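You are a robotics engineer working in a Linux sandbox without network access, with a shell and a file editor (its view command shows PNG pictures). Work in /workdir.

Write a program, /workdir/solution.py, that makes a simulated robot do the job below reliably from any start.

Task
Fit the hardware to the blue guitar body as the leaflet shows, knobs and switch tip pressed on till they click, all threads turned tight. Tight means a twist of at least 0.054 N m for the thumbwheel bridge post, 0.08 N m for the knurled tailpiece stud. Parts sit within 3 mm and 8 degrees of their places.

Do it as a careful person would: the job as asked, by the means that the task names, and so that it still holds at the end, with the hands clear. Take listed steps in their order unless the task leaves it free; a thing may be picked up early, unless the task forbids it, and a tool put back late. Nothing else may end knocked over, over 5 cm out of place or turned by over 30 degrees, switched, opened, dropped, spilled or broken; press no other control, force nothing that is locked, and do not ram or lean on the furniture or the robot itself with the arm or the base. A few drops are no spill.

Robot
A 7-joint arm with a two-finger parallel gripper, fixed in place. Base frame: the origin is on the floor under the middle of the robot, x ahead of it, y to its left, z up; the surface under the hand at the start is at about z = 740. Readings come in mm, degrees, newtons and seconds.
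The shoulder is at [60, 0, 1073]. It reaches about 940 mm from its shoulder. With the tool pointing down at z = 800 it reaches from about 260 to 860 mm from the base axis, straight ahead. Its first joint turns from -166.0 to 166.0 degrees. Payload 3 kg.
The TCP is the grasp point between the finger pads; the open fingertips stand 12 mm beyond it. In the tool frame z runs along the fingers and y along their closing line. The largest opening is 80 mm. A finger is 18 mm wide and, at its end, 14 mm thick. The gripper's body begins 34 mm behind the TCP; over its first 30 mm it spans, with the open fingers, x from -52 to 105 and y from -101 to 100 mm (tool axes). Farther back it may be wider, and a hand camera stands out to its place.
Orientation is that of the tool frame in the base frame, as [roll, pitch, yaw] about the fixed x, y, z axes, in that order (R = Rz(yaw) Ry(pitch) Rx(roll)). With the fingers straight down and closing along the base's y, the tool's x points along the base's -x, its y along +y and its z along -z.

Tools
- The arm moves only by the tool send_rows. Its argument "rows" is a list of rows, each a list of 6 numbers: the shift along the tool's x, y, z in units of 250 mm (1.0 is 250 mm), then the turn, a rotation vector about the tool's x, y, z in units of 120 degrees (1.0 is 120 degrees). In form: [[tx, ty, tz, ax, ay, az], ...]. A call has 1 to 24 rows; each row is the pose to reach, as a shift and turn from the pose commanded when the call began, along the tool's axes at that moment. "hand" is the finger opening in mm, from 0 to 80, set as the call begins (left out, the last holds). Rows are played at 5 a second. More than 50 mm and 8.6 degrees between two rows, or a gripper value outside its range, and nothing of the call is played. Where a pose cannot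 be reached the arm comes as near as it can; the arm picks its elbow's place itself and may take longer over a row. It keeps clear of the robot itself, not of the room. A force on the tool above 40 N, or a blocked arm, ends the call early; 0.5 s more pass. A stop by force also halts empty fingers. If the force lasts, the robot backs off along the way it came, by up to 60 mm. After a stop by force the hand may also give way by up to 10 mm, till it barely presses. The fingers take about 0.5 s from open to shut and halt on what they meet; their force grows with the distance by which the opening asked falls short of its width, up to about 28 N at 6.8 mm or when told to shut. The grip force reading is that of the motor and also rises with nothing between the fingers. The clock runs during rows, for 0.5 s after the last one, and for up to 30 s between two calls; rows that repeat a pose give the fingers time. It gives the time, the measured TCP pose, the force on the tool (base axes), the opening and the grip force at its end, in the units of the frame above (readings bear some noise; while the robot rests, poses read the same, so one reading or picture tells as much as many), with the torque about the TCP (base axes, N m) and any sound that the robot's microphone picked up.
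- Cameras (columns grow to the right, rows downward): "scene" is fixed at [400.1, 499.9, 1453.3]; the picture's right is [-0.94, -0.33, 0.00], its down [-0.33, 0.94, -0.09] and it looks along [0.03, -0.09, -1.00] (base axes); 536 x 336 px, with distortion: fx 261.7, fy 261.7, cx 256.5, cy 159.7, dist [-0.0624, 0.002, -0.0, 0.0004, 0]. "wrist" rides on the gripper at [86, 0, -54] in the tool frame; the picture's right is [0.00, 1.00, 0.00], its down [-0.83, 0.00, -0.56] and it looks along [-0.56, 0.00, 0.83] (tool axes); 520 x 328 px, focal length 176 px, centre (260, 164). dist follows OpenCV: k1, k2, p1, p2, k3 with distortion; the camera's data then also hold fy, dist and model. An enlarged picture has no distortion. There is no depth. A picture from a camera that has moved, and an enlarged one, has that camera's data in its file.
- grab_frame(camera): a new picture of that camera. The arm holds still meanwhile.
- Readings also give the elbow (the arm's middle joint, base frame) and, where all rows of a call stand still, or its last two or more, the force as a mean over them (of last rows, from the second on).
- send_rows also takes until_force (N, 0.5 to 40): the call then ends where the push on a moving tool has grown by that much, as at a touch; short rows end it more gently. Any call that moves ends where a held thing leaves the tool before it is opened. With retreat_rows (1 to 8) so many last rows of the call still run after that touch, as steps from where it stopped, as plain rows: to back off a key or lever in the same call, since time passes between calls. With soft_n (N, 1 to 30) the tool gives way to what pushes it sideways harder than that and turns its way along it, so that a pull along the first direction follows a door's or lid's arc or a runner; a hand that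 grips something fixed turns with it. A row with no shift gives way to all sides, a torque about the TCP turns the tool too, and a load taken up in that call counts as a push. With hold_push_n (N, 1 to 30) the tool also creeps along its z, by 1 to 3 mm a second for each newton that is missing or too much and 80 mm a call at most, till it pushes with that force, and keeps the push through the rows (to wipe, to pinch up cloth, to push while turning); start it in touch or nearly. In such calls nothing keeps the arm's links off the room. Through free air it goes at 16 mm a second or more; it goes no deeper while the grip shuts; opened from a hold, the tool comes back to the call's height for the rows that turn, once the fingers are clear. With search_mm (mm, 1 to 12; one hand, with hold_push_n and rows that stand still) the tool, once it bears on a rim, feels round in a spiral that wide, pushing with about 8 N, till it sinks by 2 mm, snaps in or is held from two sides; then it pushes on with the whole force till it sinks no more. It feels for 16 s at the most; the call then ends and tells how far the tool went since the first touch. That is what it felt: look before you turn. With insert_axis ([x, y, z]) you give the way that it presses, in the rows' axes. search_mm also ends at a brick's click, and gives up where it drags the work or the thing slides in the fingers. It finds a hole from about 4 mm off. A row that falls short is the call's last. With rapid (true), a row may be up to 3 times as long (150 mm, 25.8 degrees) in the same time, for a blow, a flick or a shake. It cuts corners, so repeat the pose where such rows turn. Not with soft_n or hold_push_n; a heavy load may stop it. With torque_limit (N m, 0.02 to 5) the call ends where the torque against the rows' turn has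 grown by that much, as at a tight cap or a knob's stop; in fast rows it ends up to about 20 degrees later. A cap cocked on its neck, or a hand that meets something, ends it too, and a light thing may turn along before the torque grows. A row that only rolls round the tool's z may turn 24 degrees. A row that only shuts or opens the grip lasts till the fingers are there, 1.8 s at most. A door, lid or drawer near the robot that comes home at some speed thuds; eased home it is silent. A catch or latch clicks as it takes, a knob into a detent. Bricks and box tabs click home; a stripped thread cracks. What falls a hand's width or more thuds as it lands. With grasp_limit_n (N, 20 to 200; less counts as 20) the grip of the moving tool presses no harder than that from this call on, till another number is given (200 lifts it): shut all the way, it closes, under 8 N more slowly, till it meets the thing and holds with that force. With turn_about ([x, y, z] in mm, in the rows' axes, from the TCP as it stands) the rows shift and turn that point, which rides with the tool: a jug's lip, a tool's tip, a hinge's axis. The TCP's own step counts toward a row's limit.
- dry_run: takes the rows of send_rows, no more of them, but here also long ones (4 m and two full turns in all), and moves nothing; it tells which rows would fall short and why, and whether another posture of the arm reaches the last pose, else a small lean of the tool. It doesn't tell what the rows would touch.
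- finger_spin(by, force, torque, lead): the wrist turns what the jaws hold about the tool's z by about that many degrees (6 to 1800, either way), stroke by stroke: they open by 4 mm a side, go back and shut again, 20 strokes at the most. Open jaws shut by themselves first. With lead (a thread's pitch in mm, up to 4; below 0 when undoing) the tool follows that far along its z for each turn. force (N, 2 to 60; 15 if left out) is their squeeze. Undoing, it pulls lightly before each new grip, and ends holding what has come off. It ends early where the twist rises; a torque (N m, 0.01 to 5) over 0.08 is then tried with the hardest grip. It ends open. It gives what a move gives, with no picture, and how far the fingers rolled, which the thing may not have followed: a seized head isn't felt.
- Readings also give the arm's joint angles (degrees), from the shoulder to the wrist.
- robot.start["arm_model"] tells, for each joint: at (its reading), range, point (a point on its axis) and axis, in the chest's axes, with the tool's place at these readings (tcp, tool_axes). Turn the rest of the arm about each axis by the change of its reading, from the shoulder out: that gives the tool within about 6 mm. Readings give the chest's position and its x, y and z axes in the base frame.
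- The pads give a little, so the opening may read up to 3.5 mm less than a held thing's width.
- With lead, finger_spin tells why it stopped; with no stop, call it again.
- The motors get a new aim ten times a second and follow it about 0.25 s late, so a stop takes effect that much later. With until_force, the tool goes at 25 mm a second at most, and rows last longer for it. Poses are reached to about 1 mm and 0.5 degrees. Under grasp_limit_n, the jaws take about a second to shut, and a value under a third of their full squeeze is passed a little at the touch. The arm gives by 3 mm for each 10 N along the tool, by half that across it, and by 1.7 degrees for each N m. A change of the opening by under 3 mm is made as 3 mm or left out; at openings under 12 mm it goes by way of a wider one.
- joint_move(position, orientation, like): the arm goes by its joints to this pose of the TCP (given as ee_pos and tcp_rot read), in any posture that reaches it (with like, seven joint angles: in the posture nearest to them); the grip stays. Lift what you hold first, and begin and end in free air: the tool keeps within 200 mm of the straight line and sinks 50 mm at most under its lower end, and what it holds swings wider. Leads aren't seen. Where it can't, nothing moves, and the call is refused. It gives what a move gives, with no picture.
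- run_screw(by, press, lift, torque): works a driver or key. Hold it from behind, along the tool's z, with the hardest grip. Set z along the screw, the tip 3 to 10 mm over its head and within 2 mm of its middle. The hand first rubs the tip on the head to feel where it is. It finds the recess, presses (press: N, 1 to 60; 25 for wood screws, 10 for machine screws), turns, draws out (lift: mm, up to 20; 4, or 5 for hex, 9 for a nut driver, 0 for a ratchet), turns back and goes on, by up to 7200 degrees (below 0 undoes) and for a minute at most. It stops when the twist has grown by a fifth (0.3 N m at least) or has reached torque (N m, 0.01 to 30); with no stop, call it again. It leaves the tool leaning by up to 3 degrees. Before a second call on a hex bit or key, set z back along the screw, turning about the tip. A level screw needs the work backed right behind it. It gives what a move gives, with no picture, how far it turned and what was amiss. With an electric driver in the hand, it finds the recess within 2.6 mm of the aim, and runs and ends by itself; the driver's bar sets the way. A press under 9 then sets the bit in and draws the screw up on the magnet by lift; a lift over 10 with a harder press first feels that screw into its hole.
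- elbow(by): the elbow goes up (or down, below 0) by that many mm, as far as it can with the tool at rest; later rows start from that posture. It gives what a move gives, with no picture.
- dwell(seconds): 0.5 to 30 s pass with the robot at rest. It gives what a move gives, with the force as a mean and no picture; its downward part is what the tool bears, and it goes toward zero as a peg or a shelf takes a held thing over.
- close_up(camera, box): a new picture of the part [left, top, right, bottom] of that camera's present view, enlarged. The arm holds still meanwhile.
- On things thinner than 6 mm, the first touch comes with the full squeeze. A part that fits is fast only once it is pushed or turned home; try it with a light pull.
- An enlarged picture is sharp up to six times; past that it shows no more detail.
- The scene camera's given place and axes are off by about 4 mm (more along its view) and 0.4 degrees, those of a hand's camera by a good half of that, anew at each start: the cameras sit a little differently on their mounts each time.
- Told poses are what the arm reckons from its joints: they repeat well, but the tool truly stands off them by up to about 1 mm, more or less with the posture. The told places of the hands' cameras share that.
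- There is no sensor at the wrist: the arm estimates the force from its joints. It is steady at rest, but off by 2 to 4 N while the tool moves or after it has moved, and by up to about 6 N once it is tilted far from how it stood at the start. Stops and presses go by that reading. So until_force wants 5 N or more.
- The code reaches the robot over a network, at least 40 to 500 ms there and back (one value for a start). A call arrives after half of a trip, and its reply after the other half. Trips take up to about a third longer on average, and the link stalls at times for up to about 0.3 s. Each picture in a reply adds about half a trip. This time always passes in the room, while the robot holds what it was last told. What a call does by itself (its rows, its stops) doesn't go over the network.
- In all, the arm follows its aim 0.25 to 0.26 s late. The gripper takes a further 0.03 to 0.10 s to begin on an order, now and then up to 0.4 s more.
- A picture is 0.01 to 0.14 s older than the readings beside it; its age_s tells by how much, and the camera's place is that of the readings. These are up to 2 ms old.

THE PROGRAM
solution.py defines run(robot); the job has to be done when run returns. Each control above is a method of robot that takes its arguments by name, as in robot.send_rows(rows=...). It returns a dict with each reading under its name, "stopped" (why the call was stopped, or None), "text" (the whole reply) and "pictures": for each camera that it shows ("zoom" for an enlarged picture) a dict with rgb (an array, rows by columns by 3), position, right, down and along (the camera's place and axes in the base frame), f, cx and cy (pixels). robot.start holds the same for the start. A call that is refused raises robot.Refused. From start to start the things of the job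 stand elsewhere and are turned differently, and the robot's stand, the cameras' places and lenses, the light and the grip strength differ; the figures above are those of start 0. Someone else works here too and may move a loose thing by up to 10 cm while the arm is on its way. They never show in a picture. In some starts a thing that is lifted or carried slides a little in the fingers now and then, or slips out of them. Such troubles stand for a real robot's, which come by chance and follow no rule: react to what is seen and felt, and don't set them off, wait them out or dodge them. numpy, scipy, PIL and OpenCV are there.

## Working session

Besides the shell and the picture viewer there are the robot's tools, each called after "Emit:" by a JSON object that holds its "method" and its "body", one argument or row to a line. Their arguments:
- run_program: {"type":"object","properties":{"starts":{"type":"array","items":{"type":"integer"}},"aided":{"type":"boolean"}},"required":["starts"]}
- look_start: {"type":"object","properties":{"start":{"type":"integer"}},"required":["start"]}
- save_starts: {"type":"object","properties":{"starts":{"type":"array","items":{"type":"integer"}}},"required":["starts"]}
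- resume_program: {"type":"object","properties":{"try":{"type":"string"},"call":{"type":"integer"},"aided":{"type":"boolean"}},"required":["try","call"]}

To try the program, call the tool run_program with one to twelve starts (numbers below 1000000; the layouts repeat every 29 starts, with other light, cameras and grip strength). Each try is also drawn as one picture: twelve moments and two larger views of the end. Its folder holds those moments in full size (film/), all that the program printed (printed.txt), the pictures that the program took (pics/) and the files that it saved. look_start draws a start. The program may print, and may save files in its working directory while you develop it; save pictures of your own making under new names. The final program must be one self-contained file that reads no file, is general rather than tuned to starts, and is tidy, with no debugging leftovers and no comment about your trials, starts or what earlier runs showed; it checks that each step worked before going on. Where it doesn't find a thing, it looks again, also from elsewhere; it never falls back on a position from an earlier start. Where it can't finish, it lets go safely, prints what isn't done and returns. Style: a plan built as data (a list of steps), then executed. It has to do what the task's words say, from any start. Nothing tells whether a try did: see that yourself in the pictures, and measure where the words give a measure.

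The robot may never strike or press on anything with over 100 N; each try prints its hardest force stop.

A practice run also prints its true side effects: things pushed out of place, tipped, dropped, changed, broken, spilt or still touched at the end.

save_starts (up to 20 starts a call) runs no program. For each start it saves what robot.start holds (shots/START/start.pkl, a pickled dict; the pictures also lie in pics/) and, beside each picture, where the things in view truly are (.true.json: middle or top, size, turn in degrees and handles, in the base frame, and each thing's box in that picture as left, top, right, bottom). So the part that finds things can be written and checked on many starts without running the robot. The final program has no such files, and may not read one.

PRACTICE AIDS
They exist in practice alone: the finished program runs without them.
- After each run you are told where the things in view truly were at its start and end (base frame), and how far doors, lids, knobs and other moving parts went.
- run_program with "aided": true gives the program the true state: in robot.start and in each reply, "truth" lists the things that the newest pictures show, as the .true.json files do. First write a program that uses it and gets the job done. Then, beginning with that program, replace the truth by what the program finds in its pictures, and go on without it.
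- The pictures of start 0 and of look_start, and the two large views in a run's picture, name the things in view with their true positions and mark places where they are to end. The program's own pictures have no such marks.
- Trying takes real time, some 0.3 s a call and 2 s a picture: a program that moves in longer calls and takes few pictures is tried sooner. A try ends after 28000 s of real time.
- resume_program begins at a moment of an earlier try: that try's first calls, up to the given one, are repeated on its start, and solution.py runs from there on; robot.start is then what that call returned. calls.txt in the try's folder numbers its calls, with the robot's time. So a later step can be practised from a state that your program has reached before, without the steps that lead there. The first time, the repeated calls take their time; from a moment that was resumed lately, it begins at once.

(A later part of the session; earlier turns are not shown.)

```bash
cd /workdir && cat src/50_arm.py src/70_grasp.py
```

```text
# ---------------------------------------------------------------------------
# The arm and its hand camera.
# ---------------------------------------------------------------------------

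class Trouble(Exception):
    """A step did not go as it should."""


class Unreachable(Trouble):
    """The arm cannot get to a pose safely."""


class Dropped(Trouble):
    """A part has left the fingers."""

    def __init__(self, part):
        super().__init__(f"the {part.name} slipped out of the fingers")
        self.part = part


def upright(yaw, pitch=0.0):
    """The tool pointing down with its camera side towards yaw; a positive pitch raises the camera."""
    return turn(Z, yaw) @ turn(X, 180) @ turn(Y, pitch)


class Kinematics:
    """The arm's joints, from the model that the robot gives."""

    def __init__(self, start):
        model = start["arm_model"]
        chest = pose(start["chest position"], np.transpose(start["chest axes"]))
        self.rest = np.array(model["at"], float)
        self.low, self.high = np.transpose(model["range"])
        self.points, self.axes = apply(chest, model["point"]), unit(np.array(model["axis"]) @ chest[:3, :3].T)
        self.tool = chest @ pose(model["tcp"], Rotation.from_matrix(np.transpose(model["tool_axes"])).as_matrix())

    def forward(self, joints):
        """The tool's pose, and a point and the direction of each joint's axis."""
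        turns = Rotation.from_rotvec(self.axes * (joints - self.rest)[:, None], degrees=True).as_matrix()
        chain, points, axes = np.eye(4), np.empty((7, 3)), np.empty((7, 3))
        for k, (point, axis, rotation) in enumerate(zip(self.points, self.axes, turns)):
            points[k], axes[k] = apply(chain, point), chain[:3, :3] @ axis
            chain = chain @ pose(point - rotation @ point, rotation)
        return chain @ self.tool, points, axes

    def solve(self, target, joints, tidy=0.0, margin=4.0):
        """Joint angles for a tool pose, starting from the given ones; tidy pulls the elbow upright."""
        low, high = self.low + margin, self.high - margin
        joints = np.clip(np.array(joints, float), low, high)
        for step in range(60):
            tool, points, axes = self.forward(joints)
            error = np.r_[target[:3, 3] - tool[:3, 3], 4 * rotation_vector(target @ inverse(tool))]
            settling = tidy and step < 25
            if np.linalg.norm(error) < 0.5 and not settling:
                return joints
            jacobian = np.vstack([np.radians(np.cross(axes, tool[:3, 3] - points)).T, 4 * axes.T])
            room = np.minimum(joints - low, high - joints)
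            outward = (joints - (low + high) / 2) * (jacobian.T @ error) > 0
            free = np.where((room < 1e-6) & outward, 1e-3, 1.0)
            solver = (jacobian * free).T @ np.linalg.inv((jacobian * free) @ jacobian.T + 0.05 * np.eye(6))
            change = solver @ error
            if settling:
                wish = np.sign((low + high) / 2 - joints) * 0.5 * np.maximum(22 - room, 0)
                wish[2] -= tidy * joints[2]
                change += wish - solver @ (jacobian @ wish)
            joints = np.clip(joints + change * min(1.0, 25 / np.abs(change).max()), low, high)
        return None

    def postures(self, target):
        """Ways to hold the tool at a pose with the elbow up."""
        wrist = target[:3, 3] - 207 * target[:3, 2] - self.points[0]
        if np.linalg.norm(wrist) > 820:
            return
        facing = heading(wrist)
        roll = facing - heading((swing(target[:3, 2], -Z) @ target)[:3, 0]) + 180
        steep = angle_between(target[:3, 2], -Z) > 30
        for twist in (0, 80, -80) if steep else (0,):
            last = (roll - twist / 2 - self.low[6] + 16) % 360 + self.low[6] - 16
            joints = self.solve(target, [facing, 25, 0, 105, twist, 50, last], tidy=0.5)
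            if joints is not None and joints[1] > -45 and abs(joints[2]) < 60 and abs(joints[0] - facing) < 70:
                yield joints


def finger_section(z):
    """A finger's half width, and how far its inner and outer side lie behind its pad."""
    heights = (-34, -22.5, -5.4, -5.3, 9.9, 12)
    return [np.interp(z, heights, values) for values in
            ((10.7, 10.7, 8.8, 8.8, 8.8, 6.2), (16.2, 16.2, 7, 0, 0, 0), (24.2, 24.2, 14.6, 14.6, 13.4, 13.3))]


@functools.cache
def finger_points(opening):
    """Points all over both fingers, in the tool's frame."""
    heights = [12, 9.9, 6, 2, -2, -5.3, -9, -13, -17, -22.5, -28, -34]
    return np.array([(x, side * (opening / 2 + y), z) for z, half, inner, outer in zip(heights, *finger_section(heights))
                     for x in np.linspace(-half, half, 7) for y in np.linspace(inner, outer, 5) for side in (1, -1)])


def in_fingers_way(points, opening, closed):
    """Whether any of the points (tool frame) lies at the palm, or where the fingers pass as they close."""
    (x, y, _), z = np.abs(points).T, points[:, 2]
    half, inner, outer = finger_section(z)
    return ((z < -30) | (z < 12.7) & (x < half + 0.7) & (y > closed / 2 + inner + 0.6) & (y < opening / 2 + outer + 1)).any()


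def hand_points():
    """Points over the gripper's body and its camera, in the tool's frame."""
    points = []
    for half, profile in ((101, [(-33, -105), (-33, -34), (33, -34), (33, -105)]),
                          (60, [(-52, -135), (-52, -46), (-33, -46)]),
                          (60, [(33, -38), (88, -46), (105, -56), (105, -105)])):
        for a, b in zip(profile, profile[1:]):
            line = np.linspace(a, b, int(np.hypot(*np.subtract(a, b)) / 10) + 2)
            points += [(x, y, z) for x, z in line for y in np.linspace(-half, half, half // 5 + 1)]
    return np.array(points + [(x, y, z) for x in (-33, 0, 33) for y in (-101, 101) for z in range(-44, -105, -10)])


HAND_POINTS = hand_points()
PALM = Shape([(slab(rectangle(66, 202), -40, -34), None)], spacing=50)
HOP = np.array([50, 25, 25, 35, 30, 25, 130])
Stop = collections.namedtuple("Stop", "tool joints")


class Arm:
    """Moves the tool clear of the bench's things, and takes pictures."""

    def __init__(self, robot):
        self.robot, self.reading = robot, robot.start
        self.lens = View.of(robot.start["pictures"]["wrist"])
        self.mount = inverse(self.tool) @ self.lens.camera
        self.correction = np.eye(4)
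        self.kinematics = Kinematics(robot.start)
        self.held, self.clicked = None, False

    @property
    def joints(self):
        return np.array(self.reading["joint angles"])

    @property
    def tool(self):
        return pose(self.reading["ee_pos"],
                    Rotation.from_euler("xyz", self.reading["tcp_rot"], degrees=True).as_matrix())

    @property
    def width(self):
        return max(self.reading["width"], 0.0)

    @property
    def load(self):
        """The held part where it is now."""
        return self.held.moved(self.tool)

    def call(self, control, **arguments):
        """Runs a control, and notices when the held part is lost in it."""
        before = self.width
        try:
            self.reading = getattr(self.robot, control)(**arguments)
        except self.robot.Refused as refusal:
            raise Unreachable(f"{control} was refused: {refusal}") from None
        self.clicked |= any(sound in str(self.reading.get("heard")) for sound in ("snap", "click"))
        if self.held and (self.width < before - 2.5 or self.width < 0.7):
            lost, self.held = self.load, None
            raise Dropped(lost)
        return self.reading

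    @staticmethod
    def line(start, end, stride=45.0, sweep=8.0):
        """Evenly spaced poses from start (left out) to end."""
        offset, rotation = end[:3, 3] - start[:3, 3], rotation_vector(inverse(start) @ end)
        count = int(max(1, np.ceil(np.linalg.norm(offset) / stride), np.ceil(np.linalg.norm(rotation) / sweep)))
        return [pose(offset * k / count) @ start @ turn(rotation, k / count) for k in range(1, count + 1)]

    def follow(self, poses, **options):
        """Plays the poses as rows, and tells whether that was cut short."""
        for first in range(0, len(poses), 24):
            steps = [inverse(self.tool) @ target for target in poses[first:first + 24]]
            rows = [[*map(float, step[:3, 3] / 250), *map(float, rotation_vector(step) / 120)] for step in steps]
            if self.call("send_rows", rows=rows, **options)["stopped"]:
                return True
        return False

    def slide(self, target, stride=30.0, **options):
        self.follow(self.line(self.tool, target, stride), **options)
        self.expect(target)

    def feel(self, target, stride=2.0, force=6.0):
        """Moves gently towards a pose, and tells whether it touched something. It ends without a push."""
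        way = unit((target - self.tool)[:3, 3])
        touched = self.follow(self.line(self.tool, target, stride), until_force=force)
        short = way @ (target - self.tool)[:3, 3]
        if not touched and short > 1.0:
            self.follow([pose((0.3 - short) * way) @ self.tool])
        return touched

    def roll(self, degrees, opening, pace=8):
        """Sets the fingers, then rolls the tool by pace degrees a row, about the held part's axis or its own."""
        options = {"turn_about": [*map(float, self.held.centre[:2]), 0.0]} if self.held else {}
        for _ in range(3):
            start, angles = self.tool, np.linspace(0, degrees, min(int(abs(degrees) / pace) + 2, 24))
            rows = [[0.0, 0.0, 0.0, 0.0, 0.0, float(angle / 120)] for angle in angles]
            if not self.call("send_rows", rows=rows, hand=float(opening), **options)["stopped"]:
                return
            degrees -= (rotation_vector(inverse(start) @ self.tool)[2] - degrees / 2 + 180) % 360 - 180 + degrees / 2
        raise Trouble(f"the wrist was stopped ({self.reading['stopped']})")

    def off(self, target):
        return np.linalg.norm((self.tool - target)[:3, 3])

    def expect(self, target):
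        error = inverse(target) @ self.tool
        if np.linalg.norm(error[:3, 3]) > 6 or np.linalg.norm(rotation_vector(error)) > 4:
            raise Trouble(f"the arm fell short ({self.reading['stopped']})")

    def grip(self, opening):
        self.call("send_rows", rows=[[0.0] * 6], hand=float(np.clip(opening, 0, 80)))

    def clear(self, relief, joints, room=0.0):
        """Whether the hand, what it holds and the forearm stay over the relief in a posture."""
        tool, pivots, _ = self.kinematics.forward(joints)
        links = np.vstack([np.linspace(tool[:3, 3] - 165 * tool[:3, 2], tool[:3, 3] - 215 * tool[:3, 2], 3),
                           np.linspace(pivots[4], pivots[3], 8)])
        if relief.gap(links, 50) < 60:
            return False
        points = [HAND_POINTS, box(np.zeros(3), 9, self.width / 2 + 14, 12), box(np.zeros(3), 9, self.width / 2, 12)]
        if self.held:
            points.append(apply(self.held.place, self.held.shape.at[::7]))
        return not room or relief.gap(apply(tool, np.vstack(points)), 12) > room

    def posture(self, target, relief, room=0.0):
        """The nearest safe posture for a tool pose, or None."""
        postures = [joints for joints in self.kinematics.postures(target) if self.clear(relief, joints, room)]
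        return min(postures, key=lambda joints: np.abs(joints - self.joints).sum(), default=None)

    def lifted(self, stop, height):
        """A stop (a tool pose with its posture) raised to a height, if the arm gets that high."""
        tool = shift(z=max(height - stop.tool[2, 3], 0)) @ stop.tool
        joints = self.kinematics.solve(tool, stop.joints, margin=0)
        return stop if joints is None else Stop(tool, joints)

    def leg(self, first, last, stride, height):
        """Stops from one (left out) to another, evenly spaced in the joints, that keep the tool up at a height."""
        count = int((np.abs(last.joints - first.joints) / stride).max()) + 1
        return [self.lifted(Stop(self.kinematics.forward(joints)[0], joints), height)
                for joints in np.linspace(first.joints, last.joints, count + 1)[1:-1]] + [last]

    def route(self, target, joints, relief):
        """The lowest clear way to a pose: its first stop, stops to carry a part through, and stops to swing through."""
        low = min(self.tool[2, 3], target[2, 3]) if self.held else max(self.tool[2, 3], target[2, 3])
        first, last = Stop(self.tool, self.joints), Stop(target, joints)
        about = heading(target[:3, 3] - self.kinematics.points[0]) - heading(self.tool[:3, 3] - self.kinematics.points[0])
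        for height in low + np.array([0, 15, 30, 45, 60, 80, 100, 130, 160, 200, 250, 320]):
            first, last = self.lifted(first, height), self.lifted(last, height)
            ways = [([], self.leg(first, last, HOP, height))]
            over = pose(last.tool[:3, 3], (turn(Z, about) @ first.tool)[:3, :3])
            over = Stop(over, self.kinematics.solve(over, first.joints + about * np.eye(7)[0]))
            if self.held and over.joints is not None and np.abs([first.joints, over.joints])[:, (2, 4)].max() < 35:
                ways.insert(0, (self.leg(first, over, HOP / 5, height), self.leg(over, last, HOP, height)))
            for carried, swung in ways:
                if all(self.clear(relief, between, 8 if self.held else 15)
                       for a, b in itertools.pairwise(stop.joints for stop in (first, *carried, *swung))
                       for between in np.linspace(a, b, int(np.abs(b - a).max() / 4) + 2)):
                    return first, carried, swung
        raise Unreachable("there is no clear way")

    def travel(self, target, joints, relief):
        """Goes up, across and down to a pose. A held part is taken across slowly."""
        first, carried, swung = self.route(target, joints, relief)
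        if self.off(first.tool) > 1:
            self.slide(first.tool)
        if carried:
            self.follow([row for a, b in itertools.pairwise([first, *carried]) for row in self.line(a.tool, b.tool, 35)])
            self.expect(carried[-1].tool)
        for stop in swung:
            self.swing_to(*stop)
        if swung[-1].tool[2, 3] > target[2, 3] + 0.5:
            self.slide(target)

    def swing_to(self, target, joints):
        """Goes to a pose by the joints or, where the robot will not, in a straight line."""
        angles = Rotation.from_matrix(target[:3, :3]).as_euler("xyz", degrees=True)
        try:
            self.call("joint_move", position=target[:3, 3].tolist(), orientation=angles.tolist(), like=joints.tolist())
        except Unreachable:
            self.follow(self.line(self.tool, target, 30, 5))
        self.expect(target)

    def pixels(self, tool, points):
        self.lens.camera = tool @ self.mount @ self.correction
        return self.lens.project(np.asarray(points, float))[0]

    def picture(self, points=None):
        """A hand camera picture, enlarged round the given points."""
        self.call("dwell", seconds=0.5)
        screens = [Thing(fingers(round(self.width, 1)), self.tool), Thing(PALM, self.tool)]
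        screens += [self.load] if self.held else []
        if points is None:
            return View.of(self.robot.grab_frame(camera="wrist")["pictures"]["wrist"], self.correction, screens)
        pixels = np.clip(self.pixels(self.tool, points), 0, self.lens.size)
        half = np.clip((np.ptp(pixels, axis=0) / self.lens.size).max(), 1 / 6, 0.98) * self.lens.size / 2
        middle = np.clip((pixels.min(0) + pixels.max(0)) / 2, half, self.lens.size - half)
        frame = [int(round(v)) for v in (*(middle - half), *(middle + half))]
        return View.of(self.robot.close_up(camera="wrist", box=frame)["pictures"]["zoom"], self.correction, screens)

    def with_eye(self, eye, attitude):
        """The tool pose of the given attitude that has the camera at an eye point."""
        return pose(eye - apply(attitude, self.mount[:3, 3]), attitude[:3, :3])

    def look_from(self, eye, points, relief):
        """A picture of the points from an eye point, or from as near to it as the arm gets."""
        inward = unit((self.kinematics.points[0] - eye) * (1, 1, 0))
        for back, up in ((0, 0), (40, 0), (0, 60), (90, 0), (90, 60), (150, 30), (220, 60), (-80, 40)):
            options = []
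            for yaw, pitch in itertools.product(range(0, 360, 10), (15, 34, 50)):
                tool = self.with_eye(eye + back * inward + up * Z, upright(yaw, pitch))
                pixels = self.pixels(tool, points)
                beyond = max(-pixels.min(), (pixels - self.lens.size * (1, 0.66)).max(), 0)
                spread = np.sqrt(np.prod(np.maximum(np.ptp(pixels, axis=0), (np.ptp(pixels, axis=0) / self.lens.size).max()
                                                    * self.lens.size)) / cv2.contourArea(cv2.convexHull(np.float32(pixels))))
                effort = np.linalg.norm(rotation_vector(inverse(self.tool) @ tool))
                options.append((beyond / 100 + spread + effort / 600, tool))
            options.sort(key=lambda option: option[0])
            for _, tool in options[:24]:
                joints = self.posture(tool, relief, 15)
                if joints is not None:
                    self.travel(tool, joints, relief)
                    return self.picture(points)
        raise Unreachable("the camera cannot get there")


# ---------------------------------------------------------------------------
# Choosing a grip, and a place to let go.
# ---------------------------------------------------------------------------

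# From roomy to cramped: the play between each finger and the part, the margin to other things, and the cost.
ROOMINESS = ((7, 6, 0), (7, 4, 0.4), (4.5, 4, 0.9), (4.5, 2, 1.6), (2.5, 2, 2.6), (2.5, 1, 3.8))
APPROACH = 45
PAD_REACH = np.array([6.5, np.inf, 10.8])


def release_opening(width):
    return min(max(width + 6, 12), 80)


def gripped(hold, spin, pitch, roll=0.0):
    """The tool's pose in the frame of a part that it holds."""
    return shift(*hold.at) @ upright(spin, pitch) @ turn(X, roll) @ shift(z=-hold.depth)


@dataclass(eq=False)
class Station:
    """Where a held part is to be let go, with the arm's posture there."""

    place: np.ndarray
    joints: np.ndarray
    cost: float


@dataclass(eq=False)
class Grasp:
    """Where the fingers close on a part, and where they put it down if this grip does not suit its seat."""

    tool: np.ndarray
    held: Thing
    width: float
    opening: float
    away: np.ndarray
    grounded: bool
    cost: float
    joints: np.ndarray = None
    parking: Station = None


class Planner:
    """Plans round everything on the bench but the given things. With whim, it also tries second-best ways."""

    def __init__(self, arm, bench, without=(), whim=0.0):
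        self.arm, self.bench, self.relief = arm, bench, bench.relief(without)
        self.whim, self.chance = whim, np.random.default_rng(int(arm.reading["t"]))

    def candidates(self, kind, place, to_seat):
        """Grips on a part with what they are for (a tilt to put it down at, or None for its seat), cheapest first."""
        found = []
        for hold in kind.holds:
            angles = np.array(list(itertools.product(hold.spins, np.arange(-180, 180, 7.5), (0, 10, -10, 20, -20, 30, -30))))
            spin, pitch, roll = angles.T
            axes = place[:3, :3] @ Rotation.from_euler("xyz", np.c_[180 + roll, -pitch, spin], degrees=True).as_matrix()
            side, down = np.degrees(np.arcsin(np.clip(-axes[:, 2, 1:], -1, 1))).T
            side, lean = np.abs(side), 90 - down
            cost = hold.cost + np.abs(roll) / 8 + lean / 45 + side / 15 + self.whim * self.chance.random(len(angles))
            purposes = [(None, 0.06 * np.abs(pitch) + 0.5 * (pitch != 0), (-16 < pitch) & (pitch < 53) & to_seat & hold.final)]
            for tilt in {sign * rest for rest in kind.rests for sign in (1, -1)} - {-180}:
                over = (pitch - tilt + 180) % 360 - 180
                effort = 4 + abs(tilt) / 18 + np.abs(over) / 90 + np.maximum(over - 45, -over - 30).clip(0) / 12
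                purposes.append((tilt, effort, (-46 < over) & (over < 76) & ((spin % 180 == 0) | kind.round | (tilt == 0))))
            for tilt, effort, allowed in purposes:
                found += [(cost[k] + effort[k], hold, tuple(angles[k]), tilt)
                          for k in np.flatnonzero(allowed & (lean < 76) & (side < 35))]
        return sorted(found, key=lambda candidate: candidate[0])

    def grasp(self, part, seats=()):
        """The best grip on a part, or None. Without seats, the part is only to be put out of the way."""
        kind, place = KINDS[part.name], part.place
        if kind.round:
            place = pose(place[:3, 3]) @ turn(Z, heading(place[:3, 2])) @ turn(Y, tilt_of(place))
        afloat = self.relief.gap(apply(place, kind.shape.at))
        afloat = afloat if abs(afloat) < 2.5 else 0.0
        ground = np.clip(afloat / 2, -0.7, 0.7)
        place = shift(z=ground - afloat) @ place

        @functools.cache
        def closing(hold, angles):
            return self.closing(Thing(kind.shape, place, kind.name), hold, *angles, ground)

        @functools.cache
        def posture(grasp):
            return self.posture(grasp.tool, grasp.away)

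        @functools.cache
        def ending(hold, spin, pitch, lift, tilt):
            held = Thing(kind.shape, inverse(gripped(hold, spin, pitch) @ shift(lift[0], 0, lift[1])), kind.name)
            if tilt is None:
                return self.seating(held, hold.width, seats)
            return self.parking(held, hold.width, tilt, part.centre, on_guitar=bool(len(seats)))

        best, lowest, deadline = None, np.inf, time.process_time() + 25
        for cost, hold, angles, tilt in self.candidates(kind, place, bool(len(seats))):
            if cost > lowest - 0.3 or time.process_time() > deadline - 20 * (best is not None):
                break
            grasp = closing(hold, angles)
            if grasp is None or cost + grasp.cost > lowest:
                continue
            joints = posture(grasp)
            if joints is None:
                continue
            lift = tuple(np.round((0, hold.depth) - apply(grasp.held.place, hold.at)[::2]))
            station = ending(hold, 0 if kind.round else angles[0], angles[1], lift, tilt)
            total = cost + grasp.cost + self.effort(joints) + (station.cost if station else np.inf)
            if total < lowest:
                best, lowest = grasp, total
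                best.joints, best.parking = joints, None if tilt is None else station
        return best

    def closing(self, part, hold, spin, pitch, roll, ground):
        """The grasp for one way of gripping a part, drawn back as far as its surroundings ask, or None."""
        tool = part.place @ gripped(hold, spin, pitch, roll)
        up = unit(tool[2, :3] * (1, 0, 1))
        away = tool[:3, :3] @ up
        path = np.array([pose(distance * away) @ tool for distance in (0, 8, 20, APPROACH)])
        contact = hold.depth * Z
        most = min((PAD_REACH + np.sign(up) * contact)[::2] / np.maximum(np.abs(up[::2]), 1e-6))
        most -= hold.width / 2 * abs(np.sin(np.radians(roll)))
        hand = (self.relief.gap(apply_each(path, HAND_POINTS), 5).min() - ground) / away[2]
        if hand + most < 3:
            return None
        options = []
        for play, margin, cost in ROOMINESS:
            opening = min(max(hold.width + 2 * play, 12), 80)
            gap = min(self.relief.gap(apply_each(path, finger_points(opening)), margin).min(),
                      self.relief.gap(apply(tool, finger_points(hold.width))))
            need = max((1.4 + ground - gap) / away[2], 3 - hand, min(most, 0))
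            lift = min(need, most)
            cost += 0.3 * abs(need) + 2 * (need - lift) + max(12 - hand - lift, 0) / 6
            if need < most + 2.2:
                options.append((cost, opening, lift, need - lift))
        for cost, opening, lift, short in sorted(options):
            grip = gripped(hold, 0 if KINDS[part.name].round else spin, pitch) @ pose(lift * up)
            held = Thing(part.shape, inverse(grip), part.name)
            points = apply(inverse(tool) @ part.place, part.shape.at) - lift * up
            if not in_fingers_way(apply(held.place, part.shape.at), opening, hold.width) and not any(
                    in_fingers_way(points - distance * up, opening, opening - 2) for distance in (0, 5, 10, 20)):
                return Grasp(pose(lift * away) @ tool, held, hold.width, opening, away, short > 0.8, cost)
        return None

    def posture(self, tool, away=Z):
        """A posture for a tool pose from which the arm can also draw back, or None."""
        joints = self.arm.posture(tool, self.relief)
        usable = joints is not None and self.arm.kinematics.solve(pose(APPROACH * away) @ tool, joints) is not None
        return joints if usable else None

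    def effort(self, joints):
        kinematics = self.arm.kinematics
        room = np.minimum(joints - kinematics.low, kinematics.high - joints).min()
        contortion = abs(joints[2]) / 40 + max(abs(joints[4]) - 30, 0) / 60
        return abs(joints[6] - self.arm.joints[6]) / 600 + max(15 - room, 0) / 20 + contortion

    def roomy(self, held, width, places, costs, margin, slack):
        """Those of the places, the cheap ones first, at which the hand has room to let go of a part."""
        order = np.argsort(costs + self.whim * self.chance.random(len(costs)))
        for chunk in np.array_split(order, len(order) // 300 + 1):
            tools = places[chunk] @ inverse(held.place)
            for points in (HAND_POINTS[::15], HAND_POINTS):
                hand = self.relief.gap(apply_each(tools, points), 5)
                chunk, tools, hand = (values[hand > 4 - slack] for values in (chunk, tools, hand))
            points = apply_each(tools, finger_points(release_opening(width)))
            tips, round_about = self.relief.gap(points, margin), self.relief.gap(points, 5)
            short = np.maximum(0.5 - tips, 4 - hand).clip(0)
            totals = costs[chunk] + short / 2 + (12 - hand).clip(0) / 6 + (tips.clip(max=1) - round_about).clip(0, 2) / 4
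            yield from [(places[chunk[k]], totals[k]) for k in np.argsort(totals) if short[k] <= slack][:24]

    def stations(self, held, places, tries):
        """Those of the first few places (with their costs) that the arm can bring a held part to."""
        for place, cost in itertools.islice(places, tries):
            joints = self.posture(place @ inverse(held.place))
            if joints is not None:
                yield Station(place, joints, cost + self.effort(joints))

    def seating(self, held, width, seats, slack=2.5, wrist=None):
        """The best way round for a held part on its seat, or None; wrist is a wish for the last joint's angle."""
        stations = self.stations(held, self.roomy(held, width, np.array(seats), np.zeros(len(seats)), 1, slack), 24)
        return min(stations, default=None,
                   key=lambda station: station.cost + (0 if wrist is None else abs(station.joints[6] - wrist) / 120))

    @functools.lru_cache(maxsize=1)
    def spots(self, radius):
        """Free, level spots for a part: on the mat and on the bare top of the guitar, and how crowded each is."""
        bench, relief = self.bench, self.relief
        half = bench.mat.shape.corners.max(0)
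        spots = apply(bench.mat.place, lattice((half[0] - 45, half[1] - 45, 0), 10.0))
        spots[:, 2] = relief.under(spots)
        x, y, z = apply(inverse(bench.guitar), spots).T
        bare = (np.abs(z) < 0.5) & ((np.abs(y) > 55 + radius) | (x < -115 - radius))
        rim = relief.under(spots[:, None] + level(circle(radius + 3, sides=12), 0)).min(1)
        free = np.maximum(relief.under(spots, radius + 8) - spots[:, 2], spots[:, 2] - rim) < 0.5
        spots = spots[free & (bare | (spots[:, 2] < TABLE + 10))]
        return spots, (relief.under(spots, radius + 35) - spots[:, 2]).clip(0, 15) / 15

    def parking(self, held, width, tilt, near, on_guitar=True):
        """A place to put a held part down at a tilt, from which it can be taken up in a better grip, or None."""
        shape = held.shape
        lying = turn(Y, tilt) @ turn(Z, -heading(held.place[1, :3]) - 90) @ pose(-shape.centre)
        lying = shift(z=-apply(lying, shape.corners)[:, 2].min()) @ lying
        spots, crowding = self.spots(int(shape.radius))
        raised = spots[:, 2] > TABLE + 20
        costs = (crowding + np.linalg.norm(spots - near, axis=1) / 600
                 + (np.abs(np.linalg.norm(spots[:, :2], axis=1) - 580) - 120).clip(0) / 100)
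        chosen = [*np.flatnonzero(~raised)[np.argsort(costs[~raised])[:600:4]], *np.flatnonzero(raised & on_guitar)]
        attitudes = np.array([turn(Z, yaw) @ lying for yaw in range(0, 360, 15)])
        places = np.array([pose(spot) for spot in spots[chosen]])[:, None] @ attitudes
        places = self.roomy(held, width, places.reshape(-1, 4, 4), costs[chosen].repeat(len(attitudes)), 4, 2)

        def handy(place):
            axis = place[:3, 2] if tilt % 180 else place[:3, :3] @ held.place[0, :3]
            again = pose(apply(place, shape.centre)) @ upright(heading(axis), -30 if tilt else 0) @ shift(z=-6)
            return self.relief.gap(apply(again, HAND_POINTS), 8) > 4 and self.posture(again) is not None

        stations = self.stations(held, (option for option in itertools.islice(places, 200) if handy(option[0])), 40)
        return min(itertools.islice(stations, 8), default=None, key=lambda station: station.cost)
```

```bash
cd /workdir && cat src/80_hands.py src/85_fitting.py
```

```text
# ---------------------------------------------------------------------------
# Taking parts up and putting them down.
# ---------------------------------------------------------------------------

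class Hands:
    def __init__(self, robot):
        self.arm, self.bench = Arm(robot), Bench()
        self.eyes = Eyes(self.arm, self.bench)
        self.held_width, self.whim = 0.0, 0.0
        self.tried, self.last_seen = collections.Counter(), {}

    def planner(self, *without):
        return Planner(self.arm, self.bench, without, self.whim)

    def find(self, kind, near):
        """Picks out a loose part of a kind, and measures how it lies. One that stands at the given point comes first."""
        bench = self.bench
        for _ in range(4):
            if bench.missing(kind) > 0 and (kind.name in self.last_seen or not self.loose(kind)):
                self.eyes.seek(kind, self.last_seen.pop(kind.name, None))
            if not self.loose(kind):
                break
            part = min(self.loose(kind), key=lambda part: (
                np.linalg.norm((part.centre - near)[:2]) > 10, self.tried[part] // 3, tilt_of(part.place)))
            self.tried[part] += 1
            if self.eyes.inspect(part):
                return part
            self.lose(part)
        raise Trouble(f"no {kind.name} can be found")

    def loose(self, kind):
        return [part for part in self.bench.loose if part.name == kind.name]

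    def lose(self, part):
        print(f"The {part.name} is not where it was.")
        self.bench.remove(part)
        self.last_seen[part.name] = part.centre

    def lying_on(self, part):
        """A loose part that would be lifted along with this one, or None."""
        points = apply(part.place, part.shape.at)
        for other in self.neighbours(part, 0):
            if (Relief([other], TABLE).under(points) > points[:, 2] + 3).mean() > 0.02 and other.centre[2] > part.centre[2]:
                return other
        return None

    def neighbours(self, part, apart):
        """The loose parts that may come within a distance of this one, the nearest first."""
        def distance(other):
            return np.linalg.norm(other.centre - part.centre) - other.shape.radius - part.shape.radius
        return sorted((other for other in self.bench.loose if other is not part and distance(other) < apart), key=distance)

    def make_room(self, part, seats):
        """Puts one of a part's neighbours elsewhere: one that lies on it, or one that is in the hand's way."""
        over, near = self.lying_on(part), self.neighbours(part, 100)
        for other in [over] if over else sorted(near, key=lambda other: self.planner(part, other).grasp(part, seats) is None):
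            if not self.eyes.inspect(other):
                return self.lose(other)
            grasp = None if self.lying_on(other) else self.planner(other).grasp(other)
            if grasp:
                self.pick(other, grasp)
                return self.park(grasp.parking)
        raise Trouble(f"there is no way to grip the {part.name}")

    def pick(self, part, grasp):
        arm, planned = self.arm, part.place
        note("pick", part.name, round(tilt_of(part.place)), "w", grasp.width, grasp.opening, "cost", round(grasp.cost, 1), "tool", grasp.tool[2, :3].round(2), "held", grasp.held.place[:3, 2].round(2), grasp.held.place[:3, 3].round(1), "park", grasp.parking and round(tilt_of(grasp.parking.place)))
        arm.travel(pose(APPROACH * grasp.away) @ grasp.tool, grasp.joints, self.bench.airspace())
        arm.grip(grasp.opening)
        if not self.eyes.glance(part):
            raise Trouble(f"the {part.name} does not show under the fingers")
        tool = part.place @ inverse(planned) @ grasp.tool
        arm.slide(pose(32 * grasp.away) @ tool, 15)
        for force in (6, 8):
            if not arm.feel(pose(-2 * grasp.grounded * grasp.away) @ tool, 2.5, force) or arm.off(tool) < 2.5:
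                break
        else:
            raise Trouble(f"the fingers met something on their way to the {part.name}")
        offset = (inverse(arm.tool) @ tool)[:3, 3] * (1, 0, 1)
        self.close_on(part, pose(offset) @ grasp.held.place, grasp.width)
        if arm.feel(shift(z=30) @ arm.tool, 4, 14):
            self.release()
            raise Trouble(f"the {part.name} is stuck")

    def close_on(self, part, place, width):
        """Shuts the fingers on a part that is at a place in the tool's frame."""
        self.arm.grip(0)
        if not max(width - 4, 1) < self.arm.width < width + 2.5:
            raise Trouble(f"the fingers did not get a proper hold of the {part.name}")
        self.bench.remove(part)
        self.arm.held, self.held_width = Thing(part.shape, place, part.name), width

    def park(self, station):
        """Puts the held part down."""
        arm = self.arm
        arm.travel(shift(z=25) @ station.place @ inverse(arm.held.place), station.joints, self.bench.airspace())
        self.eyes.check_grip()
        tool = station.place @ inverse(arm.held.place)
        arm.slide(shift(z=8) @ tool, 10)
        arm.feel(shift(z=-5) @ tool, 1.5)
        self.release()

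    def let_go(self):
        """Opens the fingers, and gives the part that they held."""
        part, self.arm.held = self.arm.load, None
        self.bench.loose.append(part)
        self.arm.grip(release_opening(self.held_width))
        return part

    def release(self):
        part = self.let_go()
        self.rise()
        return part

    def rise(self, height=40):
        return self.arm.feel(shift(z=height) @ self.arm.tool, 5, 12)

    def come_clear(self, on_the_spot=False):
        """Gets the hand empty and up, from wherever a step was broken off."""
        arm = self.arm
        if not arm.held:
            arm.grip(arm.width + 6)
        stuck = arm.tool[2, 3] < TABLE + 130 and self.rise()
        if arm.held and not stuck:
            station = None if on_the_spot else self.resting_place()
            if station:
                return self.park(station)
            arm.feel(shift(z=TABLE - arm.tool[2, 3]) @ arm.tool, 3)
        if arm.held:
            self.release()

    def resting_place(self):
        """A place near by where the held part can be put down without turning it far, or None."""
        arm, planner = self.arm, self.planner()
        pitch = np.degrees(np.arctan2(arm.held.place[0, 2], -arm.held.place[2, 2]))
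        tilts = {sign * rest for rest in KINDS[arm.held.name].rests for sign in (1, -1)}
        for tilt in sorted(tilts, key=lambda tilt: abs((pitch - tilt + 170) % 360 - 180))[:3]:
            station = planner.parking(arm.held, self.held_width, tilt, arm.tool[:3, 3])
            if station:
                return station
        return None


# ---------------------------------------------------------------------------
# Fitting parts to the guitar.
# ---------------------------------------------------------------------------

@dataclass
class Thread:
    """A part's thread, and how the fingers turn it. Heights are the TCP's over the guitar's top."""

    pitch: float
    tight: float
    running: Hold
    running_height: float
    knurl: float
    knurl_height: float


@dataclass(eq=False)
class Step:
    """A part's way to its seat. The heights are those of its underside as it meets the seat and when it is home."""

    part: str
    seat: tuple
    method: str
    meets: float
    home: float
    thread: Thread = None
    around: str = None


STROKE, STROKE_START = 280, -190


class Fitter(Hands):
    def __init__(self, robot):
        super().__init__(robot)
        self.seated, self.done = {}, set()

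    def carry_out(self, step):
        """Fits one part, and checks that it sits as it should."""
        self.arm.clicked = False
        part = getattr(self, step.method)(step, self.seated.get(step) or self.fetch(step))
        if not self.verify(step, part):
            raise Trouble(f"the {step.part} does not sit as it should")
        self.count_in(step, part)
        self.done.add(step)

    def count_in(self, step, part):
        """Notes that a part is on its seat and moves with the guitar."""
        self.bench.remove(part)
        self.bench.fitted.append(part)
        self.seated[step] = part

    def check_again(self, step):
        """Looks at a fitted part again, and counts it as loose if it has come off its seat."""
        part = self.seated[step]
        if not self.verify(step, part):
            self.done.remove(step)
            self.bench.remove(self.seated.pop(step))
            self.bench.loose.append(part)

    def seats(self, step, height):
        """The part's places at a height over its seat, for all the ways round in which it fits (guitar's frame)."""
        place = shift(*step.seat, height)
        for part in self.bench.fitted:
            if part.name == step.around:
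                inner = inverse(self.bench.guitar) @ part.place
                place = shift(*inner[:2, 3], height) @ turn(Z, heading(inner[:3, 0]))
        return np.array([place @ turn(Z, yaw) for yaw in KINDS[step.part].yaws])

    def loose_seats(self, step):
        """The places at which the grip that brought a part has to be able to let go of it (base frame)."""
        return self.bench.guitar @ self.seats(step, step.meets - 3.5 if step.thread else step.home)

    def error(self, step, part):
        """How far a part is beside its seat, over it, and turned from it."""
        place, seats = inverse(self.bench.guitar) @ part.place, self.seats(step, step.home)
        angle = tilt_of(place) if KINDS[step.part].round else min(
            np.linalg.norm(rotation_vector(inverse(seat) @ place)) for seat in seats)
        return np.linalg.norm(place[:2, 3] - step.seat), place[2, 3] - step.home, angle

    def sits(self, step, part):
        beside, over, angle = self.error(step, part)
        return beside < 2.5 and -2.2 < over < 2.8 and angle < 6

    def verify(self, step, part):
        """Looks at a part on its seat, from further sides if need be, and tells whether it sits well."""
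        place = inverse(self.bench.guitar) @ part.place
        seat = max(self.seats(step, step.home), key=lambda seat: seat[:3, 0] @ place[:3, 0])
        for turned in (0, 90, 120):
            part.place = self.bench.guitar @ seat
            if self.eyes.confirm(part, turned) and self.sits(step, part):
                return True
        return False

    def fetch(self, step):
        """Takes a part in a grip that suits its seat. Gives it instead if it already stands on that seat."""
        kind = KINDS[step.part]
        for _ in range(8):
            part, seats = self.find(kind, apply(self.bench.guitar, (*step.seat, 0))), self.loose_seats(step)
            beside, _, angle = self.error(step, part)
            if beside < 2.5 and angle < 10 and step.method in ("screw", "press") or self.sits(step, part):
                return part
            grasp = None if self.lying_on(part) else self.planner(part).grasp(part, seats)
            if grasp is None:
                self.make_room(part, seats)
                continue
            self.pick(part, grasp)
            if grasp.parking is None:
                return None
            self.park(grasp.parking)
        raise Trouble(f"the {step.part} could not be got into a good grip")

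    def over(self, seat, height):
        """The tool pose that has the held part at a height over a seat."""
        return self.bench.guitar @ shift(z=height - seat[2, 3]) @ seat @ inverse(self.arm.held.place)

    @property
    def height(self):
        return (inverse(self.bench.guitar) @ self.arm.load.place)[2, 3]

    def present(self, step):
        """Holds the part over its seat, measures the two, and gives the seat turned as the part will sit."""
        arm, bench = self.arm, self.bench
        wrist = STROKE_START if step.thread and tilt_of(arm.held.place) > 176 else None
        station = self.planner().seating(arm.held, self.held_width, self.loose_seats(step), 5, wrist)
        if station is None:
            raise Trouble(f"the hand has no room at the seat of the {step.part}")
        seat, relief, views = inverse(bench.guitar) @ station.place, bench.airspace(), []
        reach = np.ptp(arm.held.shape.corners, axis=0)[:2] / 2 + 28
        marks, high = apply(bench.guitar, box((*step.seat, 8), *reach, 8)), self.over(seat, max(40, step.meets + 25))
        for offset in ((0, 60, 0), (0, 60, 30), (60, 0, 10), (-60, 0, 10), (0, 0, 60)):
            aside = pose(apply(turn(Z, heading(high[:3, 1])), np.multiply(offset, (1, -1, 1)))) @ high
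            joints = arm.kinematics.solve(aside, station.joints)
            if joints is not None and arm.clear(relief, joints, 5):
                arm.travel(aside, joints, relief)
                views.append(arm.picture(marks))
                arm.slide(high, 20)
                break
        else:
            arm.travel(high, station.joints, relief)
        arm.slide(self.over(seat, step.meets + 14), 15)
        self.eyes.check_grip()
        self.eyes.register([*views, arm.picture(marks)], seat[:3, 3], step.around)
        return seat

    def lower(self, seat, meets, depth, forces=(6, 9)):
        """Lowers the held part onto a seat till it bears."""
        self.arm.feel(self.over(seat, meets + 4), 4, 9)
        for force in forces:
            if not self.arm.feel(self.over(seat, depth - 4), 1.5, force) or self.height < depth + 1.5:
                break
        note("lowered", (inverse(self.bench.guitar @ seat) @ self.arm.load.place)[:2, 3].round(1), round(self.height, 1))

    def feel_round(self):
        """Lets the held part search for its hole."""
        down = [float(value) for value in -self.arm.tool[2, :3]]
        self.arm.call("send_rows", rows=[[0.0] * 6] * 4, hold_push_n=9, search_mm=3.5, insert_axis=down)
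        note("searched", round(self.height, 1))

    def lay(self, step, part):
        """Lays a part into or over its seat."""
        if part:
            return part
        for attempt in range(3):
            seat = self.present(step)
            self.lower(seat, step.meets, step.home)
            if attempt and self.height > step.home + 4:
                self.feel_round()
            if self.height < step.home + 4:
                return self.release()
            self.rise(30)
        raise Trouble(f"the {step.part} does not go onto its seat")

    def hook(self, step, part):
        """Sets a part down behind its studs, takes it up just a little, and slides it onto them."""
        if part:
            return part
        arm = self.arm
        for _ in range(2):
            seat = self.present(step)
            behind = shift(-20, 0, -seat[2, 3]) @ seat
            arm.slide(self.over(behind, step.meets + 10), 10)
            self.lower(behind, 2, 0)
            part = self.let_go()
            x, y, _ = (inverse(self.bench.guitar) @ part.place)[:3, 3]
            self.close_on(part, inverse(arm.tool) @ self.bench.guitar @ shift(x, y), self.held_width)
            for lift in (3.0, 3.6, 2.4, 4.2):
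                arm.slide(self.over(behind, lift), 3)
                target = self.over(shift(0.5) @ seat, lift)
                for force in (6, 8):
                    if not arm.feel(target, 1.5, force) or arm.off(target) < 2:
                        return self.release()
                note("hook short", arm.off(target))
            arm.slide(self.over(behind, lift), 4)
            self.rise(30)
        raise Trouble(f"the {step.part} does not slide onto its studs")

    def press(self, step, part):
        """Puts a part on its shaft and presses it on till it clicks."""
        arm = self.arm
        for _ in range(3 * (part is None)):
            seat = self.present(step)
            self.lower(seat, step.meets, step.home, (6, 11))
            if self.height > step.meets - 3:
                self.feel_round()
            if self.height < step.meets - 3:
                if not arm.clicked:
                    arm.feel(shift(z=step.home - self.height - 9) @ arm.tool, 1, 22)
                note("pressed", round(self.height, 1), arm.clicked)
                part = self.release()
                break
            self.rise(30)
        if part is None:
            raise Trouble(f"the {step.part} does not go onto its shaft")
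        if not arm.clicked:
            self.press_from_above(step, part)
        if arm.clicked:
            self.count_in(step, part)
        return part

    def press_from_above(self, step, part):
        arm, top = self.arm, part.shape.corners[:, 2].max() + 12
        self.come_over(step, step.meets + top + 5, 0)
        for force in (24, 32):
            if not arm.clicked:
                arm.feel(shift(z=self.bench.guitar[2, 3] + step.home + top - 14 - arm.tool[2, 3]) @ arm.tool, 1.2, force)
                note("top pressed", round(arm.tool[2, 3] - self.bench.guitar[2, 3] - top, 1), arm.clicked)
                self.rise(8)
        self.rise()

    def come_over(self, step, height, opening, yaws=range(0, 360, 15), wrist=None):
        """Brings the empty, upright tool to a height over a seat, and gives its pose in the guitar's frame."""
        arm, relief, options = self.arm, self.bench.airspace(), []
        for yaw in yaws:
            tool = shift(*step.seat, height) @ upright(yaw)
            joints = arm.posture(self.bench.guitar @ tool, relief)
            if joints is not None:
                options.append((abs(joints[6] - (arm.joints[6] if wrist is None else wrist)), tool, joints))
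        if not options:
            raise Unreachable(f"the arm cannot get over the {step.part}")
        _, tool, joints = min(options, key=lambda option: option[0])
        arm.travel(self.bench.guitar @ tool, joints, relief)
        arm.grip(opening)
        return tool

    def reach_down(self, step, height, opening, **wishes):
        """Lowers the open fingers round a part on its seat, and gives the tool's pose there."""
        tool = self.bench.guitar @ shift(z=-28) @ self.come_over(step, height + 28, opening, **wishes)
        for force in (7, 9):
            if not self.arm.feel(tool, 2.5, force) or self.arm.off(tool) < 2.5:
                return tool
        raise Trouble(f"the fingers met something on their way to the {step.part}")

    def screw(self, step, part):
        """Starts a threaded part in its bushing, runs it down and turns it tight."""
        if step not in self.seated:
            part = self.start_thread(step, part)
            self.count_in(step, part)
        for _ in range(3):
            self.run_down(step, max(self.error(step, part)[1], 0) + 1.7)
            part.place = self.bench.guitar @ shift(*step.seat, step.home)
            if self.tighten(step, part):
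                return part
        raise Trouble(f"the {step.part} does not come tight")

    def start_thread(self, step, part):
        """Turns a part into its bushing till the thread holds it. A slanting grip is first changed for an upright one."""
        arm, hold = self.arm, step.thread.running
        for attempt in range(4):
            if part is None:
                self.lower(self.present(step), step.meets, step.meets - 4.5, (6, 7))
                if attempt:
                    self.feel_round()
                if (angle_between(arm.tool[:3, 2], -Z) > 4 or abs(arm.joints[6] - STROKE_START) > 25
                        or self.held_width != hold.width):
                    part = self.release()
            if part:
                bottom = np.clip(self.error(step, part)[1] + step.home, step.home, step.meets)
                height = max(bottom + hold.at[2] + hold.depth, step.thread.running_height)
                self.reach_down(step, height, hold.width + 12, wrist=STROKE_START)
                self.close_on(part, inverse(arm.tool) @ self.bench.guitar @ shift(*step.seat, bottom), hold.width)
            if self.thread_takes():
                return self.release()
            part = None
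            self.rise(30)
        raise Trouble(f"the thread of the {step.part} does not take")

    def thread_takes(self):
        """Turns the held part under a light push, and tries it with a light pull."""
        arm = self.arm
        arm.call("send_rows", rows=[[0.0] * 6] * 6, hold_push_n=4.5)
        for _ in range(2):
            arm.roll(STROKE / 2, 0)
        before = arm.tool[2, 3]
        arm.call("send_rows", rows=[[0.0, 0.0, -step / 250, 0.0, 0.0, 0.0] for step in (2.0, 4.0)])
        rise = arm.tool[2, 3] - before
        note("pull", round(rise, 1), arm.reading["contact_force"])
        arm.call("send_rows", rows=[[0.0, 0.0, 3.0 / 250, 0.0, 0.0, 0.0]])
        return rise < 1.3

    def run_down(self, step, travel):
        """Spins a started part down by so many mm, or till the fingers slip on it."""
        arm, thread = self.arm, step.thread
        opening = max(thread.running.width + 8, 12)
        tool = self.reach_down(step, thread.running_height, opening, wrist=STROKE_START)
        for stroke in range(int(np.ceil(travel / (thread.pitch * STROKE / 360)))):
            if stroke:
                arm.roll(-STROKE, opening, 22)
            if arm.off(tool) > 0.7:
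                arm.slide(tool)
            arm.roll(STROKE, 0, 15)
            note("stroke", apply(inverse(self.bench.guitar), arm.tool[:3, 3]).round(1), arm.reading["contact_force"], arm.width)
            if abs(arm.width - thread.running.width) > 3:
                raise Trouble(f"the fingers missed the {step.part}")
        arm.grip(opening)
        self.rise(25)

    def roomiest(self, step, part, height, opening):
        """The yaws at which the open fingers have the most room to roll 20 degrees each way round a seated part."""
        relief, yaws = self.bench.relief([part]), np.arange(0, 360, 5)
        tools = np.array([self.bench.guitar @ shift(*step.seat, height) @ upright(yaw) for yaw in yaws])
        points = apply_each(tools, finger_points(opening))
        crowding = ndimage.maximum_filter1d(sum(relief.gap(points, margin) < 0 for margin in range(6)), 9, mode="wrap")
        return yaws[crowding == crowding.min()]

    def tighten(self, step, part):
        """Turns a part by its knurl till the fingers slip, and tells whether the twist has reached its measure."""
        arm, thread = self.arm, step.thread
        opening = thread.knurl + 6
        yaws = self.roomiest(step, part, thread.knurl_height, opening) + 20
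        tool = self.reach_down(step, thread.knurl_height, opening, yaws=yaws, wrist=-65)
        for _ in range(2):
            arm.roll(40, 0)
            if abs(arm.width - thread.knurl) > 3:
                raise Trouble(f"the fingers missed the {step.part}")
            arm.roll(-40, opening)
        arm.roll(10, opening)
        stopped = arm.call("finger_spin", by=20, force=60, torque=1.15 * thread.tight, lead=thread.pitch)["stopped"]
        note("twist", stopped, arm.reading.get("fingers rolled"))
        arm.slide(tool, 5, hand=opening)
        arm.roll(40, 0)
        arm.grip(opening)
        self.rise(30)
        return "twist" in str(stopped)
```

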